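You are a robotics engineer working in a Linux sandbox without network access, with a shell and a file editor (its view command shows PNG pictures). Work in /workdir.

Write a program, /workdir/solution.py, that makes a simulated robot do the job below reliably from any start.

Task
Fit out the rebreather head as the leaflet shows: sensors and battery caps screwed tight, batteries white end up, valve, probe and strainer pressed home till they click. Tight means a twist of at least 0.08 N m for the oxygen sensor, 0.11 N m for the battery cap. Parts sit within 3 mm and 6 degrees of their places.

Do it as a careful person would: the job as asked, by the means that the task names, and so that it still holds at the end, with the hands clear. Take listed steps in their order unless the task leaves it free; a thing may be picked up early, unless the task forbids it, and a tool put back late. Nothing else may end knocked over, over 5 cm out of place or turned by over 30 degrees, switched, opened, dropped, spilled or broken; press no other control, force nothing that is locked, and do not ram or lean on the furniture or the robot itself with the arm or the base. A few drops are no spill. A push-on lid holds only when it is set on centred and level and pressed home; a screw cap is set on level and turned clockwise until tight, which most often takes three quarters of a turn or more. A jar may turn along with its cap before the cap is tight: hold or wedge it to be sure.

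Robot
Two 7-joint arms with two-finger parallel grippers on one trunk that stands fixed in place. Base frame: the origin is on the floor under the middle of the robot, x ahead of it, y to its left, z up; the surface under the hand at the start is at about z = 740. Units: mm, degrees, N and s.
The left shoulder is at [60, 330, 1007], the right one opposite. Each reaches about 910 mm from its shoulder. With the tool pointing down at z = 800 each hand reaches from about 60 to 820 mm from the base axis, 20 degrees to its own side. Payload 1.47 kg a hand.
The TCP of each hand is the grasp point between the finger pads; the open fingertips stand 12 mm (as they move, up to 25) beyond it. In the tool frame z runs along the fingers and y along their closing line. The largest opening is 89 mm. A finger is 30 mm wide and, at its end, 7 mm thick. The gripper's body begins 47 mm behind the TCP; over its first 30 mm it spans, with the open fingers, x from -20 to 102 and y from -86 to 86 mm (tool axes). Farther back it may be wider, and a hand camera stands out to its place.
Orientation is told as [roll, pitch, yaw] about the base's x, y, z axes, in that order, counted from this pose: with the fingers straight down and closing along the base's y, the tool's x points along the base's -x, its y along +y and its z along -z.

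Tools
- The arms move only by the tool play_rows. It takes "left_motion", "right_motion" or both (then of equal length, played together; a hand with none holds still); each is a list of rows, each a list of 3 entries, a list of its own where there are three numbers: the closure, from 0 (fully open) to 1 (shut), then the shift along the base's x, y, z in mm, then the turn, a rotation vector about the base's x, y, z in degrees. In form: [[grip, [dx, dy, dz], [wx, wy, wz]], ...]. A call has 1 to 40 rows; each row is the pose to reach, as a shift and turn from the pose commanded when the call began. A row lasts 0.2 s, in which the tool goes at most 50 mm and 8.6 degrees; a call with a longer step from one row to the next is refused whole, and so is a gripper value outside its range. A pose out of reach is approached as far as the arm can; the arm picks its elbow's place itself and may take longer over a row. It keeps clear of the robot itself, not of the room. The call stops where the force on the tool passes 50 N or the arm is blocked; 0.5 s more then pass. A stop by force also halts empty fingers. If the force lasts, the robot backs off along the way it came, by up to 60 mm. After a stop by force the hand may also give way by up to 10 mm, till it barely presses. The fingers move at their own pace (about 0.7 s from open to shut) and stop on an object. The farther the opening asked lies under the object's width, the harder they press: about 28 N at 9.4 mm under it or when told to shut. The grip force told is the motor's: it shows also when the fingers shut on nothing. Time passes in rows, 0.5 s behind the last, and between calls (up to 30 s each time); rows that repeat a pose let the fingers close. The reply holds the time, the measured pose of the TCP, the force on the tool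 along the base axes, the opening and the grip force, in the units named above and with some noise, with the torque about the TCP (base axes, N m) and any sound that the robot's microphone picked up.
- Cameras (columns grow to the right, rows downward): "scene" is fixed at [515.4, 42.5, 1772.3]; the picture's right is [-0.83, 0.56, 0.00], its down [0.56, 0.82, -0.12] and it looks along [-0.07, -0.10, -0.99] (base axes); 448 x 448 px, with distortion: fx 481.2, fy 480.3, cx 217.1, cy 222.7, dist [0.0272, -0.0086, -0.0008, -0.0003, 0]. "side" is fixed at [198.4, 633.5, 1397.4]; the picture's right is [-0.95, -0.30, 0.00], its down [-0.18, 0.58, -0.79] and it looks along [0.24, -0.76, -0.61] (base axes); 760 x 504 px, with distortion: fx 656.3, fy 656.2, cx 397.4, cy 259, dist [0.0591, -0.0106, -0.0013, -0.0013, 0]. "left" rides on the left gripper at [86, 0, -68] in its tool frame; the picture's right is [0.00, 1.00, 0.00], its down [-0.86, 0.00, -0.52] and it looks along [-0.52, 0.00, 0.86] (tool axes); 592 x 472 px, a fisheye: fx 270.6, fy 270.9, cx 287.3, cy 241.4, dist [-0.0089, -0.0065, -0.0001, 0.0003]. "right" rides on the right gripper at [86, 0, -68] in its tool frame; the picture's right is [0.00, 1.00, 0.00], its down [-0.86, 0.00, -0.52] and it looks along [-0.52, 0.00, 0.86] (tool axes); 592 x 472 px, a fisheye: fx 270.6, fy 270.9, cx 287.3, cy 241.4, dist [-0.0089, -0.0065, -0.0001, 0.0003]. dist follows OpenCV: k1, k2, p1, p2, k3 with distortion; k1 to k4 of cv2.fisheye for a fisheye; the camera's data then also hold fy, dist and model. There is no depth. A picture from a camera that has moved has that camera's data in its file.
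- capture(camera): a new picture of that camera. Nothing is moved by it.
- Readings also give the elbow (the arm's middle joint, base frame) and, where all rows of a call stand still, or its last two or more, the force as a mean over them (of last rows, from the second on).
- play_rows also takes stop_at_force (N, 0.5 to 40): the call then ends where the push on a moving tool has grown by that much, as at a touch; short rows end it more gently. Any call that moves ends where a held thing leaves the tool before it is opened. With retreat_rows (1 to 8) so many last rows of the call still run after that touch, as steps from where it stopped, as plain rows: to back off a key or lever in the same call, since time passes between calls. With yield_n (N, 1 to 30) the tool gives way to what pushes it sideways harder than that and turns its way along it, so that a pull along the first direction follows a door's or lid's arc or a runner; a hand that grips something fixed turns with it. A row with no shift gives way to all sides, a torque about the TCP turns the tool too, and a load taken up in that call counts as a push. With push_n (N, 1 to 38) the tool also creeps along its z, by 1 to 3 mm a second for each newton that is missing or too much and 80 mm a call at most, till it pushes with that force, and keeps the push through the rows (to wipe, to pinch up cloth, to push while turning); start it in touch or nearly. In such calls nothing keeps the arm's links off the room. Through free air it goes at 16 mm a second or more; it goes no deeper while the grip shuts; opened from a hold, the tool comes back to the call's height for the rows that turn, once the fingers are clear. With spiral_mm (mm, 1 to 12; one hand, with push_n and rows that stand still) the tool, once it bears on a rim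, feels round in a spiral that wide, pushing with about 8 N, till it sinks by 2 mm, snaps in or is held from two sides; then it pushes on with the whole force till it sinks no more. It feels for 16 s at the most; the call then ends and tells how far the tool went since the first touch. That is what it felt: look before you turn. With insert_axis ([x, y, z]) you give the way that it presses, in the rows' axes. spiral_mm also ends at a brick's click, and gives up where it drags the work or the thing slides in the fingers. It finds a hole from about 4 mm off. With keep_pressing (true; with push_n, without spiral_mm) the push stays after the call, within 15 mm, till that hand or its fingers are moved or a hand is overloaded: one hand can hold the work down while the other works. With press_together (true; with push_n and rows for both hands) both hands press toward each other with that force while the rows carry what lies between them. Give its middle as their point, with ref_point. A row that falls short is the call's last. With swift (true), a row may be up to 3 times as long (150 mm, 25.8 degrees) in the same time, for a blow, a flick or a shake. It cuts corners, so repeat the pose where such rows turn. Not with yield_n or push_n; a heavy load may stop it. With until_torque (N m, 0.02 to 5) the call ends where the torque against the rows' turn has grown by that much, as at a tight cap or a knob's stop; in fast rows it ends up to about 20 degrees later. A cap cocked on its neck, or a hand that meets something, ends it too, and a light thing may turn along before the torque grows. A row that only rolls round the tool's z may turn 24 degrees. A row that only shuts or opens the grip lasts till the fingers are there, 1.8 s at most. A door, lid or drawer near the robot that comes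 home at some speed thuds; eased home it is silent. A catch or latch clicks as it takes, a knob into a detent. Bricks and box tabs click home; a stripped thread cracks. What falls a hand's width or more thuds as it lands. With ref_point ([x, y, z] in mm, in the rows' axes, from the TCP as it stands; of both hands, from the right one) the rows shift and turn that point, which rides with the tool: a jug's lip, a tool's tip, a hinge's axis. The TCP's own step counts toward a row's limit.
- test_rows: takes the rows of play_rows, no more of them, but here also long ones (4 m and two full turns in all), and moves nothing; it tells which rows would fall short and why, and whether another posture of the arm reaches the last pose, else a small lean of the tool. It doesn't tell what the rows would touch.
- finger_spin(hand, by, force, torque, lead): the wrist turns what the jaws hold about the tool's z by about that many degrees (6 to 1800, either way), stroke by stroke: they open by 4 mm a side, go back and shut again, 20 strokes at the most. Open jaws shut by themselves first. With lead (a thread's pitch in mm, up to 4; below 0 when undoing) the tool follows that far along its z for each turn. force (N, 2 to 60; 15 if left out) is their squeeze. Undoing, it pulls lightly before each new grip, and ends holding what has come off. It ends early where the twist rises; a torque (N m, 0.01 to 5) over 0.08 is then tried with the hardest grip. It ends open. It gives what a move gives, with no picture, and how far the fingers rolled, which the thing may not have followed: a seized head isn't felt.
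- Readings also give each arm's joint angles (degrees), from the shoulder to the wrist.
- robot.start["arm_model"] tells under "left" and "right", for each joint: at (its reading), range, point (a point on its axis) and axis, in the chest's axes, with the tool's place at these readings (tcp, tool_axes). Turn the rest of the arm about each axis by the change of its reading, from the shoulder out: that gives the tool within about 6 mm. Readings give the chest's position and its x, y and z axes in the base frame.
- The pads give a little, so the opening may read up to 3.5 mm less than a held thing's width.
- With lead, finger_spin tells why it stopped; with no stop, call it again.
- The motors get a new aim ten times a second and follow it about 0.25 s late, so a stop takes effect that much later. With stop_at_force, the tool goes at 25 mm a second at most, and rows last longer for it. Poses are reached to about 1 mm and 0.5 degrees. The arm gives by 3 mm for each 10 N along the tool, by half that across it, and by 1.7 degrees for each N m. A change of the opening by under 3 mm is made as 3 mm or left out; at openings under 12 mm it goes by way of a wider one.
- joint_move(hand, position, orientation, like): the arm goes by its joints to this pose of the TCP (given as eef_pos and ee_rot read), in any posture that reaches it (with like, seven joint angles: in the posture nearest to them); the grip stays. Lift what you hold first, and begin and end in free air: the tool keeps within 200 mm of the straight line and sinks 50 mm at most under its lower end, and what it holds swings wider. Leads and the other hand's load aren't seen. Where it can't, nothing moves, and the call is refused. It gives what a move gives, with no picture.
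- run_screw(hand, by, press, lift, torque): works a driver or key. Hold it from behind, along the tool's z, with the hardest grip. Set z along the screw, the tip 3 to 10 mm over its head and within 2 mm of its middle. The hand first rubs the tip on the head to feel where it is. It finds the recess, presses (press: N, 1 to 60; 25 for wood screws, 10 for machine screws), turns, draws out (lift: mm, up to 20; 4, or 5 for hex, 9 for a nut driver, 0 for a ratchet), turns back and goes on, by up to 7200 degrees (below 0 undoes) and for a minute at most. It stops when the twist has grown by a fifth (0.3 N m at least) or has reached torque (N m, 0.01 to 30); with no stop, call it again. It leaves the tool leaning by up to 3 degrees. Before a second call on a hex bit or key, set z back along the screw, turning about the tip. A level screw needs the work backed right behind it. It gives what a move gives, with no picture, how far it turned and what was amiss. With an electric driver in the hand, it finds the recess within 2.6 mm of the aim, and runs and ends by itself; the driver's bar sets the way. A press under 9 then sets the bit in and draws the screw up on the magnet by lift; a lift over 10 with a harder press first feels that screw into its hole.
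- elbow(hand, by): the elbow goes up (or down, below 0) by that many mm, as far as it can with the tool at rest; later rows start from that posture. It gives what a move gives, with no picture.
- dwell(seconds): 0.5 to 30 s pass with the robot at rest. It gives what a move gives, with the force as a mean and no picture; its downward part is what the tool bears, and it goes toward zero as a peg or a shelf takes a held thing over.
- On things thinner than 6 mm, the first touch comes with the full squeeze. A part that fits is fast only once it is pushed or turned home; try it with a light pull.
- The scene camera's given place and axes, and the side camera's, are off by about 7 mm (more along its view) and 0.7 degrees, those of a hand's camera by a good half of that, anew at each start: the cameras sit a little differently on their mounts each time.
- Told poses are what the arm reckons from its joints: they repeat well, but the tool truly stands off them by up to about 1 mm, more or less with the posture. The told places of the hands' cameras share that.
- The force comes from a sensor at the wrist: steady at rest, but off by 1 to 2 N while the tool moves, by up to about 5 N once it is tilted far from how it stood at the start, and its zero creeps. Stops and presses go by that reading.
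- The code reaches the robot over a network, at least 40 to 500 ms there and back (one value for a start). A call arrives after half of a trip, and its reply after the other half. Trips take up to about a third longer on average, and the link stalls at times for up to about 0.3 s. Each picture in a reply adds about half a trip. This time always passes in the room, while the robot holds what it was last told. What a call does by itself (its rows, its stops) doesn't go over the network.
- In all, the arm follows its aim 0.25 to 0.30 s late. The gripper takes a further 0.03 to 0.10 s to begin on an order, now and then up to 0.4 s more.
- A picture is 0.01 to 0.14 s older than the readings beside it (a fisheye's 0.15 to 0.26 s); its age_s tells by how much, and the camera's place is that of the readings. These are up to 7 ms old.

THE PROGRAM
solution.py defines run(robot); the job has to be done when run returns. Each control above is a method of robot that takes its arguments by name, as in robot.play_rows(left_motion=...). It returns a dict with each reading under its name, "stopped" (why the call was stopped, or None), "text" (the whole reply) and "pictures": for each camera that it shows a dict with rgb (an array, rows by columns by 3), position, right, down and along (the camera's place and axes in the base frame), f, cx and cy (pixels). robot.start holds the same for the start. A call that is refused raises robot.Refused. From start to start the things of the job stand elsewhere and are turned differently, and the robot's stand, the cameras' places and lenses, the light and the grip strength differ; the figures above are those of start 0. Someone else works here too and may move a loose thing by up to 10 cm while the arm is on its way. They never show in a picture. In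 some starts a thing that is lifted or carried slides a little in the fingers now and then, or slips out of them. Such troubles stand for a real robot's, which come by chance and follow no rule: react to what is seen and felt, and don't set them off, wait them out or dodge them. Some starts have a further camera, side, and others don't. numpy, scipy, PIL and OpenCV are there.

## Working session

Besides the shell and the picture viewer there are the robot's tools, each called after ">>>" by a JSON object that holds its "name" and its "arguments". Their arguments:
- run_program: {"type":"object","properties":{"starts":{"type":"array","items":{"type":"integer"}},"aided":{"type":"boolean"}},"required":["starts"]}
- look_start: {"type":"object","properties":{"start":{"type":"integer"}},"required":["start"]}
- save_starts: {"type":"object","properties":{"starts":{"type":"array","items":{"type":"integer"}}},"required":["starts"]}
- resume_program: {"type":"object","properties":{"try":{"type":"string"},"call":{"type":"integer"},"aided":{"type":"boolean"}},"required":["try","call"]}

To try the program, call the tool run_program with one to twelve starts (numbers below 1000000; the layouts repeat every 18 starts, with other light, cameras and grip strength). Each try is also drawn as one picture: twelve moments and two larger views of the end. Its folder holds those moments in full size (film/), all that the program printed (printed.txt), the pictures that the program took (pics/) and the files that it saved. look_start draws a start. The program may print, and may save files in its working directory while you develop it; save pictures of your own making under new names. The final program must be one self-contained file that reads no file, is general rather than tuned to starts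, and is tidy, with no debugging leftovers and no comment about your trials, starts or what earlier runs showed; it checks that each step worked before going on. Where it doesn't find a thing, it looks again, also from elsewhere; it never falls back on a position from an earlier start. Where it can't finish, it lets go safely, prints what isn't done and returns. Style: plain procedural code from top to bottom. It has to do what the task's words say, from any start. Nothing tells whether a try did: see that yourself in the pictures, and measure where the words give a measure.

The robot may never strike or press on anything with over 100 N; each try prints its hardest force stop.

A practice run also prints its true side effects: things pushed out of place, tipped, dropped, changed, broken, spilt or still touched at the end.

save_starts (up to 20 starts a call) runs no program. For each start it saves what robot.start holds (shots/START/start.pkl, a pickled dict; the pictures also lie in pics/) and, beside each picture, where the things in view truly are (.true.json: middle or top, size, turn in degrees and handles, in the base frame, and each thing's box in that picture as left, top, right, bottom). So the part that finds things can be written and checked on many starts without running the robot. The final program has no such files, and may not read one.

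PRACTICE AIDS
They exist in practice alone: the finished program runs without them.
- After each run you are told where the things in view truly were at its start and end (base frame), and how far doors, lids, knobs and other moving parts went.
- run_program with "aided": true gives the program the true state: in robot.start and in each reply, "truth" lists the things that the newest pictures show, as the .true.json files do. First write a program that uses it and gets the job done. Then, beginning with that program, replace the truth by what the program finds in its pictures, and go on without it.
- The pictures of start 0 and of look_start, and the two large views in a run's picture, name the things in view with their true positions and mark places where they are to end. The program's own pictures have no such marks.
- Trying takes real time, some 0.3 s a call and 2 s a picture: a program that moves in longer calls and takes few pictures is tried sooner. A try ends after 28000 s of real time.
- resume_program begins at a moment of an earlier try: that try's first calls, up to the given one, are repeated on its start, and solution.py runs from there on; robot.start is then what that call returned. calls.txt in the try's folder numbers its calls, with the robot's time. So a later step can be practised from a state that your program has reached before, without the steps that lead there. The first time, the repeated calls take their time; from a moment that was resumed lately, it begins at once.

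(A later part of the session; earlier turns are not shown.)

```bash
        maps[colour] = maps[colour] if colour in maps else np.log(view["image"] @ np.float32([0.6, 0.4, 0]) + 10)
    elif colour not in maps:
        maps["hsv"] = maps.get("hsv") or balanced(view)
        maps[colour] = np.float32(1)
        for values, (low, high), soft in zip(maps["hsv"], COLOURS[colour], (6, 0.06, 0.1)):
            off = (values - (low + high) / 2 + 180) % 360 - 180
            maps[colour] = maps[colour] * np.clip(1 + ((high - low) / 2 - abs(off)) / soft, 0, 1)
    return maps[colour]


def colour_match(view, colours, pixels):
    """How well pixels match the colours named for their first axis."""
    match = np.zeros(pixels.shape[:-1], np.float32)
    for colour in np.unique(colours):
        match[colours == colour] = sample(colour_map(view, colour), pixels[colours == colour])
    return match


def edge_errors(view, points, tangents, outward, reach, strength):
    """Looks across each projected edge point for the edge in the picture.

    strength turns the pixels along the search lines into edge strengths. Returns the points, their
    errors in pixels, how these change with the points' positions, and the strengths found.
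    """
    pixels = project(view, points)
    slope = np.stack([project(view, points + 0.1 * e) - pixels for e in np.eye(3)], axis=-1) * 10
    along = unit(np.einsum("nij,nj->ni", slope, tangents))
    normal = along[:, ::-1] * [1, -1]
    normal *= np.where(dot(normal, np.einsum("nij,nj->ni", slope, outward)) < 0, -1, 1)
    steps = np.arange(-reach - 2.5, reach + 2.6, 0.5)
    lines = pixels[:, None] + steps[:, None] * normal[:, None]
    values = sum(sample(view["image"], lines + s * along[:, None], cv2.INTER_CUBIC) for s in (-0.7, 0.7))
    found, weights = strength((values[:, 5:-3] - values[:, 3:-5]) / 2, lines)
    steps = steps[4:-4]
    peaks = (found[:, 1:-1] >= found[:, :-2]) & (found[:, 1:-1] > found[:, 2:])
    ranked = peaks * (found * weights)[:, 1:-1] / (1 + (steps[1:-1] / reach) ** 2)
    best, rows = np.argmax(ranked, axis=1) + 1, np.arange(len(points))
    a, b, c = (found[rows, best + i] for i in (-1, 0, 1))
    errors = steps[best] + 0.25 * np.clip((a - c) / np.minimum(a - 2 * b + c, -1e-6), -1, 1)
    strengths = (found * weights)[rows, best] * (ranked.max(axis=1) > 0)
    return points, errors, np.einsum("ni,nij->nj", normal, slope), strengths


def brightening(signs):
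    """Edge strength for edges that get brighter (1) or darker (-1) outward."""
    return lambda change, lines: (change @ [0.6, 0.4, 0.0] * np.reshape(signs, (-1, 1)), 1)


def trust(errors, strengths, reach):
    """Weights of edge points: strong ones that agree with the model count."""
    return np.sqrt(np.clip((strengths - 2) / 8, 0, 1)) / (1 + (2 * errors / reach) ** 2)


def outline_errors(view, part, bodies, reach):
    """Edge errors along the visible outline of a part."""
    edges = outline(part, view["eye"])
    shown = visible(view, edges[0], bodies)
    points, tangents, outward, inside, outside = (column[shown] for column in edges)

    def strength(change, lines):
        match = colour_match(view, inside, lines)
        within, beyond = (match[:, :-8] + match[:, 1:-7]) / 2, (match[:, 8:] + match[:, 7:-1]) / 2
        border = (0.3 + 1.7 * within) * (1 - 0.8 * beyond)
        return length(change), np.where((inside != outside)[:, None], border, 0.8)

    return edge_errors(view, points, tangents, outward, reach, strength)


def ring_points(names, radius, count):
    spokes = heading(spread(0, 360, 360 / count))
    rings = [np.array(SOCKETS[name][:3]) + spokes * radius(*SOCKETS[name][3:]) for name in names]
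    return np.reshape(rings, (-1, 3)), np.tile(spokes, (len(names), 1))


def open_sockets():
    return [name for name in SOCKETS if name not in world["fitted"]]


def ring_errors(view, head, bodies, reach):
    """Edge errors on the rims of the open sockets."""
    outer, spokes = ring_points(open_sockets(), lambda outer, inner: outer, 24)
    inner = ring_points(open_sockets(), lambda outer, inner: inner, 24)[0]
    points = standing(np.vstack([outer, inner]), head)
    shown = visible(view, points, bodies)
    spokes = (np.vstack([spokes, spokes]) @ turn(head[3] * UP).T)[shown]
    signs = np.repeat([-1, 1], len(outer))[shown]
    return edge_errors(view, points[shown], np.cross(UP, spokes), spokes, reach, brightening(signs))


def finger_errors(view, reach):
    """Edge errors on the outline of the hand's own fingers."""
    tip = np.array([0, view["width"] / 2, fingertip(view["width"])])
    pieces = []
    for side, (start, end, outward) in itertools.product((-1, 1), FINGER_EDGES):
        line = np.linspace(start, end, 10) + tip
        pieces.append(np.stack([line, 0 * line + unit(line[-1] - line[0]), 0 * line + outward]) * [1, side, 1])
    position, axes = view["tool"]
    points, tangents, outward = np.concatenate(pieces, axis=1) @ axes.T
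    return edge_errors(view, points + position, tangents, outward, reach, brightening(1))


def solve(rows, values):
    return np.linalg.lstsq(np.vstack(rows), np.concatenate(values), rcond=None)[0]


def agreement(errors, strengths):
    """The share of edge points at which the picture has an edge."""
    return np.sum(np.clip(strengths / 6, 0, 1) * (abs(errors) < 1.1)) / (len(errors) + 10)
E
cat > src/f_scene.py <<'E'
# Finding the head, the board and the leaflet


def search(views, clues, guess, spans, step, headings):
    """The spot near a guess at which a body's clues show best, and how well.

    A clue is a colour, points that have it, partners that haven't, and the most a pair may count.
    """
    shifts = grid(marks(-spans[0], spans[0], step), marks(-spans[1], spans[1], step), [0])[:, None]
    best = (-np.inf, guess)
    for degrees in headings:
        spot, scores = guess + [0, 0, 0, degrees], 0
        for view, (colour, *pair, most) in itertools.product(views, clues):
            points, partners = (standing(p, spot) + shifts for p in pair)
            image = colour_map(view, colour)
            contrast = sample(image, project(view, points)) - sample(image, project(view, partners))
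            shown = in_picture(view, points) & in_picture(view, partners)
            scores = scores + (np.clip(contrast / most, -1, 1) * shown).sum(axis=1)
        if scores.max() > best[0]:
            best = (scores.max(), spot + np.append(shifts[scores.argmax()], 0))
    return best[1], best[0] / len(views) / sum(len(clue[1]) for clue in clues)


def head_clues():
    """The bright rims of the open sockets, and the colours of the parts that are in place."""
    names = [name for name in open_sockets() if "battery" not in name]
    rims_and_beside = (lambda outer, inner: (outer + inner) / 2, lambda outer, inner: outer + 3.5)
    clues = [("light", *(ring_points(names, radius, 8)[0] for radius in rims_and_beside), 0.4)] if names else []
    spokes = heading(spread(0, 360, 45))
    for place, level in world["fitted"].items():
        kind, socket = PLACES[place][:2]
        if kind in ("sensor", "probe", "cap", "strainer"):
            top, radius = np.array([*SOCKETS[socket][:2], level + GRIPS[kind][1]]), GRIPS[kind][2] / 2
            clues.append((KEY_COLOURS[kind][0], top + (radius - 3) * spokes, top + (radius + 4) * spokes, 1))
    return clues


def find_head(views):
    """Finds the head anywhere on the table, as a dark disc with its sockets."""
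    spokes = heading(spread(0, 360, 20))
    rim, far = ([("light", a * spokes + z * UP, b * spokes + HEAD_HEIGHT * UP, 0.6)] for a, b, z in ((96, 80, 53), (135, 55, 11)))
    spot = search(views, rim + far, np.array([600, 0, TABLE_Z, 0]), (260, 360), 12, [0])[0]
    spot = search(views, rim + far, spot, (18, 18), 3, [0])[0]
    spot = search(views, head_clues(), spot, (12, 12), 2.4, np.arange(-180, 180, 4))[0]
    world["head"], score = search(views, head_clues(), spot, (4, 4), 1, marks(-3, 3, 1))
    return score > 0.15


def find_board(views):
    edges = [(x, y, BOARD_HEIGHT) for x in (-140, 140) for y in marks(-260, 260, 40)]
    edges = np.array(edges + [(x, y, BOARD_HEIGHT) for x in marks(-120, 120, 30) for y in (-280, 280)])
    outward = (abs(edges) == [140, 280, 0]) * np.sign(edges)
    for margin, span, step in ((10, 110, 7), (3, 8, 1.5)):
        clue = ("board", edges - margin * outward, edges + margin * outward, 0.8)
        world["board"] = search(views, [clue], world["board"], (span, span), step, marks(-margin, margin, margin / 3))[0]


def find_leaflet(views):
    """Finds the foot of the leaflet, which stands behind the board, by its white margin."""
    foot, side = grid([0], marks(-190, 190, 20), [0]) + 4 * LEAFLET_SLOPE, marks(20, 270, 18)[:, None] * LEAFLET_SLOPE
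    edges = np.vstack([foot, side + LEAFLET_HALF * LEFT, side - LEAFLET_HALF * LEFT])
    outward = np.vstack([0 * foot - LEAFLET_SLOPE, 0 * side + LEFT, 0 * side - LEFT])
    spot = np.append(standing([195, 0, 0], world["board"]), world["board"][3])
    for margin, spans, step, turns in ((6, (50, 160), 5, marks(-15, 15, 2.5)), (3, (7, 7), 1.5, marks(-2, 2, 1))):
        clue = ("light", edges - margin * outward, edges + margin * outward, 0.15)
        spot = search(views, [clue], spot, spans, step, turns)[0]
    world["leaflet"] = spot


def calibrate(hand, views):
    """Fits a hand camera's mounting, and the head's spot, to views of the head and the fingers."""
    correction = world["calibration"][hand] = np.zeros(6)
    for reach in (24, 24, 16, 8):
        rows, values = [np.eye(3) / 4], [-correction[:3] / 4]
        for view in map(aim, views):
            _, errors, slopes, found = finger_errors(view, reach)
            weight = trust(errors, found, reach)
            rows.append(-slopes @ view["axes"] * weight[:, None])
            values.append(errors * weight)
        correction[:3] += solve(rows, values)
    seen = np.array([search([aim(view)], head_clues(), world["head"], (12, 12), 1.5, (-2, 0, 2))[0] for view in views])
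    head = np.median(seen, axis=0)
    drift = seen[:, :3] - head[:3]
    leeway = np.concatenate([[4, 4, 4, 0.4, 0.4, 0.4], [99, 99, 1, 99], np.full(drift.size, 0.4)])
    for reach in (4, 4, 3, 3, 2, 2):
        state = np.concatenate([correction, [0, 0, head[2] - TABLE_Z, 0], drift.ravel()])
        rows, values, matched = [np.diag(1 / leeway)], [-state / leeway], []
        for i, view in enumerate(map(aim, views)):
            rings = ring_errors(view, head + np.append(drift[i], 0), (), reach)
            for on_rings, (points, errors, slopes, found) in ((True, rings), (False, finger_errors(view, reach))):
                row = np.zeros((len(points), len(leeway)))
                row[:, :3] = -slopes @ view["axes"]
                row[:, 3:6] = np.radians(np.cross(slopes, points - view["eye"]) @ view["axes"])
                if on_rings:
                    row[:, 6:9] = row[:, 10 + 3 * i : 13 + 3 * i] = slopes
                    row[:, 9] = np.radians(np.cross(points - head[:3], slopes)[:, 2])
                    matched.append(agreement(errors, found))
                weight = trust(errors, found, reach)
                rows.append(row * weight[:, None])
                values.append(errors * weight)
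        change = solve(rows, values)
        correction += change[:6]
        head, drift = head + change[6:10], drift + change[10:].reshape(-1, 3)
    world["head"] = head
    return min(matched)


def fit_head(view, reaches):
    """Fits the head, with the parts that are in place, to one view; returns how well it agrees."""
    leeway = np.array([20, 20, 0.7, 20])
    for reach in reaches:
        head, parts, held = world["head"], fitted_parts(), solids(held_parts(), head=False)
        bodies = solids(parts) + held
        pieces = [ring_errors(view, head, bodies, reach)]
        pieces += [outline_errors(view, part, solids(parts[:i] + parts[i + 1 :]) + held, reach) for i, part in enumerate(parts)]
        points, errors, slopes, found = (np.concatenate(column) for column in zip(*pieces))
        weight = trust(errors, found, reach) * np.where(np.arange(len(points)) < len(pieces[0][0]), 1, 0.5)
        rows = np.column_stack([slopes, np.radians(np.cross(points - head[:3], slopes)[:, 2])]) * weight[:, None]
        world["head"] = head + solve([rows, np.diag(1 / leeway)], [errors * weight, [0, 0, TABLE_Z - head[2], 0] / leeway])
    return agreement(errors, found)


def track_head(view):
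    """Follows the head, which is loose and may have slid."""
    before = world["head"]
    if fit_head(view, (4, 3, 2, 2)) < 0.5:
        world["head"] = search([view], head_clues(), before, (20, 20), 1.5, marks(-8, 8, 2))[0]
        if fit_head(view, (5, 4, 3, 2, 2)) < 0.4:
            world["head"] = before
            raise Setback("the head is not where it was")
E
cat > src/g_parts.py <<'E'
# Finding the parts


def colour_score(views, kind, positions, axes):
    """The share of a part's visible surface that has the right colour, for many poses."""
    points, normals, areas, colours = skin(kind)
    points, normals = placed(points, positions, axes), normals @ np.swapaxes(axes, -1, -2)
    groups = (colours[:, None] == np.unique(colours)).astype(float)
    scores = []
    for view in views:
        weights = np.maximum(dot(normals, unit(view["eye"] - points))[..., 0], 0) * areas
        match = colour_match(view, colours, np.swapaxes(project(view, points), 0, 1)).T
        sizes = weights @ groups + 1
        scores.append(np.sum((weights * match) @ groups / np.sqrt(sizes), axis=1) / np.sqrt(sizes).sum(axis=1))
    return np.mean(scores, axis=0)


def fit(part, views, bodies, reaches=(5, 4, 3, 2, 2), leeway=(20, 20, 20, 30, 30, 30), basis=np.eye(3)):
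    """Fits a part's pose to its edges. Leeway is the expected error in mm and degrees along basis."""
    part, moved, leeway = dict(part), np.zeros(6), np.array(leeway, float)
    for reach in reaches:
        centre = middle(part)
        pieces = [outline_errors(view, part, bodies, reach) for view in views]
        points, errors, slopes, found = (np.concatenate(column) for column in zip(*pieces))
        weight = trust(errors, found, reach)
        rows = np.hstack([slopes @ basis, np.radians(np.cross(points - centre, slopes)) @ basis]) * weight[:, None]
        change = solve([rows, np.diag(1 / leeway)], [errors * weight, -moved / leeway])
        moved += change
        rotation = turn(basis @ change[3:])
        part["position"] = centre + basis @ change[:3] + rotation @ (part["position"] - centre)
        part["axes"] = rotation @ part["axes"]
    part["edges"] = agreement(errors, found)
    part["colour"] = colour_score(views, part["kind"], part["position"][None], part["axes"][None])[0]
    return part


def merit(part):
    return part["colour"] + part["edges"]


def best_views(views, point, bodies, count):
    """The nearest views that show the space around a point."""
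    around = point + np.vstack([np.zeros(3), 14 * heading(spread(0, 360, 60))]) + 8 * UP
    around = around[distance_to(bodies, around) > 0]
    good = [view for view in views if visible(view, around, bodies).sum() > 0.7 * len(around)]
    return sorted(good, key=lambda view: length(view["eye"] - point))[:count]


def work_space():
    """A grid of points over the part of the table where things can lie."""
    points = standing(grid(marks(-250, 330, 5), marks(-480, 480, 5), [5, 15, 28, 44]), world["board"])
    points[:, 2] += ground(points) - TABLE_Z
    local = (points - world["leaflet"][:3]) @ turn(world["leaflet"][3] * UP)
    in_leaflet = (abs(local[:, 1]) < LEAFLET_HALF + 4) & (local @ np.cross(LEFT, LEAFLET_SLOPE) > -4)
    return points[~in_leaflet]


def seeds(views, colour, points, bodies):
    """Points that several views agree to have a colour, the surest first."""
    votes = np.array([sample(cv2.blur(colour_map(view, colour), (5, 5)), project(view, points)) for view in views])
    likely = votes.sum(axis=0) > 1.0
    likely[likely] = distance_to(bodies, points[likely]) > 5
    points, votes = points[likely], votes[:, likely]
    shown = np.array([visible(view, points, solids([])) for view in views])
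    agreed = (votes * shown).sum(axis=0) / (shown.sum(axis=0) + 1)
    order = np.argsort(-agreed)
    points, found = points[order][agreed[order] > 0.28], []
    while len(points) and len(found) < 12:
        found.append(points[0])
        points = points[length(points[:, :2] - points[0, :2]) > 28]
    return found


def rough_poses(views, kind, seed):
    """The poses near a seed, one for each way of lying or standing, that best explain the colours."""
    random, tries = np.random.default_rng(0), 24
    if kind == "bar":
        axes = turn((world["head"][3] + np.arange(-90, 90, 15))[:, None] * UP)
    else:
        axes = frame(np.vstack([UP, UP, UP, heading(spread(0, 360, 30))]), [0.6, 0.7, 0.4])
    keys = np.tile(seed, (len(axes), 1))
    for shift, lean, keep in ((10, 8, 9), (8, 12, 7), (5, 9, 5), (3, 6, 4), (2, 4, 4), (1.2, 3, 4)):
        noise = (random.normal(size=(2, len(axes), tries, 3)) * (np.arange(tries) > 0)[:, None]).reshape(2, -1, 3)
        axes = turn(lean * noise[0] * ([0.2, 0.2, 1] if kind == "bar" else 1)) @ np.repeat(axes, tries, axis=0)
        keys = np.repeat(keys, tries, axis=0) + shift * noise[1] * [1, 1, 0.5]
        points = placed(skin(kind)[0], keys - KEY_COLOURS[kind][1] * axes[..., 2], axes)
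        gaps = (points[..., 2] - ground(points)).min(axis=1)
        keys[:, 2] += np.clip(gaps, -1, 14) - gaps
        scores = colour_score(views, kind, keys - KEY_COLOURS[kind][1] * axes[..., 2], axes).reshape(-1, tries)
        best = (tries * np.arange(len(scores)) + scores.argmax(axis=1))[np.argsort(-scores.max(axis=1))[:keep]]
        keys, axes, scores = keys[best], axes[best], scores.ravel()[best]
    good = scores > max(0.4, scores[0] - 0.15)
    return [dict(kind=kind, position=k - KEY_COLOURS[kind][1] * a[:, 2], axes=a) for k, a in zip(keys[good], axes[good])]


def find_parts(views, kind, points, others):
    """All likely parts of a kind in the views, the best first."""
    found, bodies = [], solids(others)
    for seed in seeds(views, KEY_COLOURS[kind][0], points, bodies):
        near = best_views(views, seed, bodies, 4)
        if len(near) > 1 and distance_to(solids([p for p in found if merit(p) > 1.35], head=False), seed) > 8:
            fits = [fit(part, near, bodies, (4, 3, 2, 2)) for part in rough_poses(near[:3], kind, seed)]
            found += sorted(fits, key=merit)[-1:]
    distinct = []
    for part in sorted(found, key=merit, reverse=True):
        if distance_to(bodies + solids(distinct, head=False), middle(part)) > 4:
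            distinct.append(part)
    return distinct


def missing(kind):
    """How many parts of a kind are neither in place nor in a hand."""
    open_places = [place for place in PLACES if PLACES[place][0] == kind and place not in world["fitted"]]
    return len(open_places) - sum(part["kind"] == kind for part in world["held"].values())


def find_loose_parts(views):
    world["loose"], points = [], work_space()
    for kind in KEY_COLOURS:
        if missing(kind) > 0:
            found = find_parts(views, kind, points, world["loose"] + fitted_parts())
            world["loose"] += [part for part in found if merit(part) > 1.0][: missing(kind)]
E
python3 - <<'E'
s=open('/workdir/src/m_motion.py').read()
E
rm src/m_motion.py.bak 2>/dev/null; cp src/m_motion.py m_motion_old.py; rm src/m_motion.py
cat > src/d_motion.py <<'E'
# Moving the arms


def listen(reply):
    world["sounds"] += [line for line in reply["text"].splitlines() if line.startswith("heard")]


def send(control, **arguments):
    """Calls a control of the robot and keeps its readings."""
    world["reading"] = getattr(world["robot"], control)(**arguments)
    listen(world["reading"])
    return world["reading"]


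def tool(hand):
    """Measured position and axes of a hand's TCP."""
    reading = world["reading"]
    axes = Rotation.from_euler("xyz", reading[hand + "_ee_rot"], degrees=True).as_matrix()
    return np.array(reading[hand + "_eef_pos"]), axes @ TOOL_DOWN


def width(hand):
    return world["reading"][hand + "_gripper_width"]


def joints(hand):
    return np.array(world["reading"][hand + "_joint angles"])


def arm_strain(hand, position, axes):
    """How far the arm must stretch for a pose, the wrist's twist from its middle, and its bend."""
    shoulder, z = world["shoulder"][hand], axes[..., 2]
    flange = position - 247 * z
    side = unit(across(shoulder - flange, z))
    for _ in range(3):
        line = flange + 76 * side - shoulder
        stretch = length(line)[..., None]
        ahead = (297.7**2 - 351.2**2 + stretch**2) / (2 * stretch)
        rise = np.sqrt(np.maximum(297.7**2 - ahead**2, 0)) + 77
        forearm = shoulder + ahead * unit(line) + rise * unit(across(UP, unit(line)))
        side = unit(across(forearm - flange, z))
    twist = np.degrees(np.arctan2(-dot(side, axes[..., 1]), -dot(side, axes[..., 0])))
    return stretch[..., 0], twist[..., 0], angle(flange + 76 * side - forearm, z)


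def joint_senses(hand):
    """The signs with which the first joint reads a heading and the last one a twist."""
    model = world["robot"].start["arm_model"][hand]
    return np.sign(model["axis"][0][2]), -np.sign(np.dot(model["axis"][6], np.array(model["tool_axes"])[2]))


def outward(hand, position):
    return unit(across(position - world["shoulder"][hand], UP))


def eased(hand, position, axes, limit=636):
    """The pose, leant outward as far as the arm needs to reach it."""
    for _ in range(100):
        if arm_strain(hand, position, axes)[0] <= limit:
            break
        axes = turn(0.5 * np.cross(outward(hand, position), UP)) @ axes
    return position, axes


def path(hand, start, goal, step, turn_step, unwind=False):
    """Poses on a straight line; with unwind the tool rolls the way that the wrist allows."""
    (p0, r0), (p1, r1) = start, goal
    lean = swing(r0[:, 2], r1[:, 2])
    roll = turn_vector((turn(lean) @ r0).T @ r1)[2]

    def poses(count):
        s = np.arange(count + 1)[:, None] / count
        return p0 + s * (p1 - p0), turn(s * lean) @ r0 @ turn(s * roll * UP)

    if unwind:
        twist = np.unwrap(arm_strain(hand, *poses(24))[1], period=360)
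        twist += 360 * round((joint_senses(hand)[1] * joints(hand)[6] - twist[0]) / 360)
        roll += 360 * round(twist[-1] / 360)
    count = max(length(p1 - p0) / step, (length(lean) + abs(roll)) / turn_step)
    return list(zip(*poses(int(count) + 1)))[1:]


def play(tracks, **options):
    """Plays lists of poses, one for each hand named, in as few calls as will do."""
    count = max(len(track) for track in tracks.values())
    origin = {hand: tool(hand) for hand in tracks}
    for first in range(0, count, 40):
        motions = {}
        for hand, track in tracks.items():
            p0, r0 = origin[hand]
            poses = [track[min(i, len(track) - 1)] for i in range(first, min(first + 40, count))]
            motions[hand + "_motion"] = [
                [world["grip"][hand], (p - p0).tolist(), turn_vector(r @ r0.T).tolist()] for p, r in poses
            ]
            origin[hand] = poses[-1]
        reply = send("play_rows", **motions, **options)
        if reply["stopped"]:
            break
    for hand in list(world["held"]):
        if width(hand) < 5 or (hand in tracks and "left the tool" in (reply["stopped"] or "") and len(tracks) == 1):
            raise Setback(f"the {world['held'].pop(hand)['kind']} slipped out of the {hand} hand")
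    return reply["stopped"]


def move(hand, position, axes=None, step=25, rest=0, **options):
    """A straight move, with some rows at rest after it; returns why it was stopped."""
    start = tool(hand)
    track = path(hand, start, (position, start[1] if axes is None else axes), step, 8.4)
    return play({hand: track + track[-1:] * rest}, **options)


def set_opening(hand, opening, wait=True):
    """Sets the opening in mm, at once or along with the next move."""
    world["grip"][hand] = float(np.clip(1 - opening / FULL_OPENING, 0, 1))
    if wait:
        play({hand: [tool(hand)]})


def hover(hand, position, axes):
    """A pose raised until the hand and its load clear everything, and drawn back from the leaflet."""
    tops = [shell(part)[:, 2].max() for part in world["loose"] + fitted_parts()]
    level = max(tops + [TABLE_Z + SOCKETS["left battery"][2]]) + 18
    body = np.vstack([hand_shell(round(width(hand)))] + [shell(part) for h, part in world["held"].items() if h == hand])
    for _ in range(2):
        position = position + UP * max(level - position[2] - (body @ axes[2]).min(), 0)
        axes = eased(hand, position, axes, 642)[1]
    while "leaflet" in world and clearance(leaflet_shell(), [(position, axes)], 60) < 14:
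        position = position + [-6, 0, 2]
    return position, axes


def route(hand, goal):
    """Poses that lead up, across and down to a goal."""
    start = tool(hand)
    above, over = hover(hand, *start), hover(hand, *goal)
    corners = [above] * (1 + 2 * (length(above[0] - start[0]) > 3))
    corners += [hover(hand, *pose) for pose in path(hand, above, over, 55, 17, unwind=True)]
    corners += [over] * 2 * (length(over[0] - goal[0]) > 3) + [goal] * 4
    return [pose for a, b in zip([start] + corners, corners) for pose in path(hand, a, b, 60, 20)]


def arrived(hand, goal):
    position, axes = tool(hand)
    return length(position - goal[0]) < 4 and length(turn_vector(axes @ goal[1].T)) < 2.5


def reset_posture(hand, goal):
    """Goes to a pose over the goal by the joints, with the elbow up and the wrist unwound."""
    move(hand, *hover(hand, *tool(hand)))
    position, axes = hover(hand, *goal)
    position, axes = eased(hand, position + 45 * UP, axes)
    move(hand, *eased(hand, tool(hand)[0] + 45 * UP, tool(hand)[1]))
    x, y, _ = outward(hand, position - 247 * axes[:, 2])
    first, last = joint_senses(hand)
    like = [first * np.degrees(np.arctan2(y, x)), 20, 0, 80, 0, 80, last * float(arm_strain(hand, position, axes)[1])]
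    orientation = Rotation.from_matrix(axes @ TOOL_DOWN).as_euler("xyz", degrees=True)
    try:
        send("joint_move", hand=hand, position=position.tolist(), orientation=orientation.tolist(), like=[float(a) for a in like])
    except world["robot"].Refused:
        send("elbow", hand=hand, by=150)


def travel(goals):
    """Takes each hand named over everything to its goal, where it comes to rest."""
    play({hand: route(hand, goal) for hand, goal in goals.items()}, swift=True)
    for hand, goal in goals.items():
        if not arrived(hand, goal) or abs(joints(hand)[2]) > 80:
            reset_posture(hand, goal)
            play({hand: route(hand, goal)}, swift=True)
        if not arrived(hand, goal):
            raise Setback(f"the {hand} hand did not get where it was sent")


def outward_pose(hand, position, lean=0.0):
    """A pose with the camera on the far side and the fingers leant outward."""
    ahead = outward(hand, position)
    return eased(hand, position, turn(lean * np.cross(ahead, UP)) @ frame(-UP, ahead))


def rest_pose(hand):
    x, y = world["board"][:2]
    return outward_pose(hand, np.array([x - 30, y + 370 * SIDE[hand], TABLE_Z + 200]))
E
cat > build.sh <<'E'
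#!/bin/bash
# build.sh [dev]: concatenates src/*.py into solution.py; with dev, appends the logging wrapper
cd /workdir
python3 - "$@" <<'P'
import glob,sys
parts=[open(f).read().strip('\n') for f in sorted(glob.glob('src/*.py'))]
s=parts[0]+'\n\n\n'+'\n\n\n'.join(parts[1:])+'\n'
for extra in sys.argv[1:]: s+='\n\n'+open(extra).read()
open('solution.py','w').write(s)
P
python3 -c "compile(open('/workdir/solution.py').read(),'s','exec')" && wc -l solution.py
E
chmod +x build.sh; ./build.sh
```

```text
1118 solution.py
```

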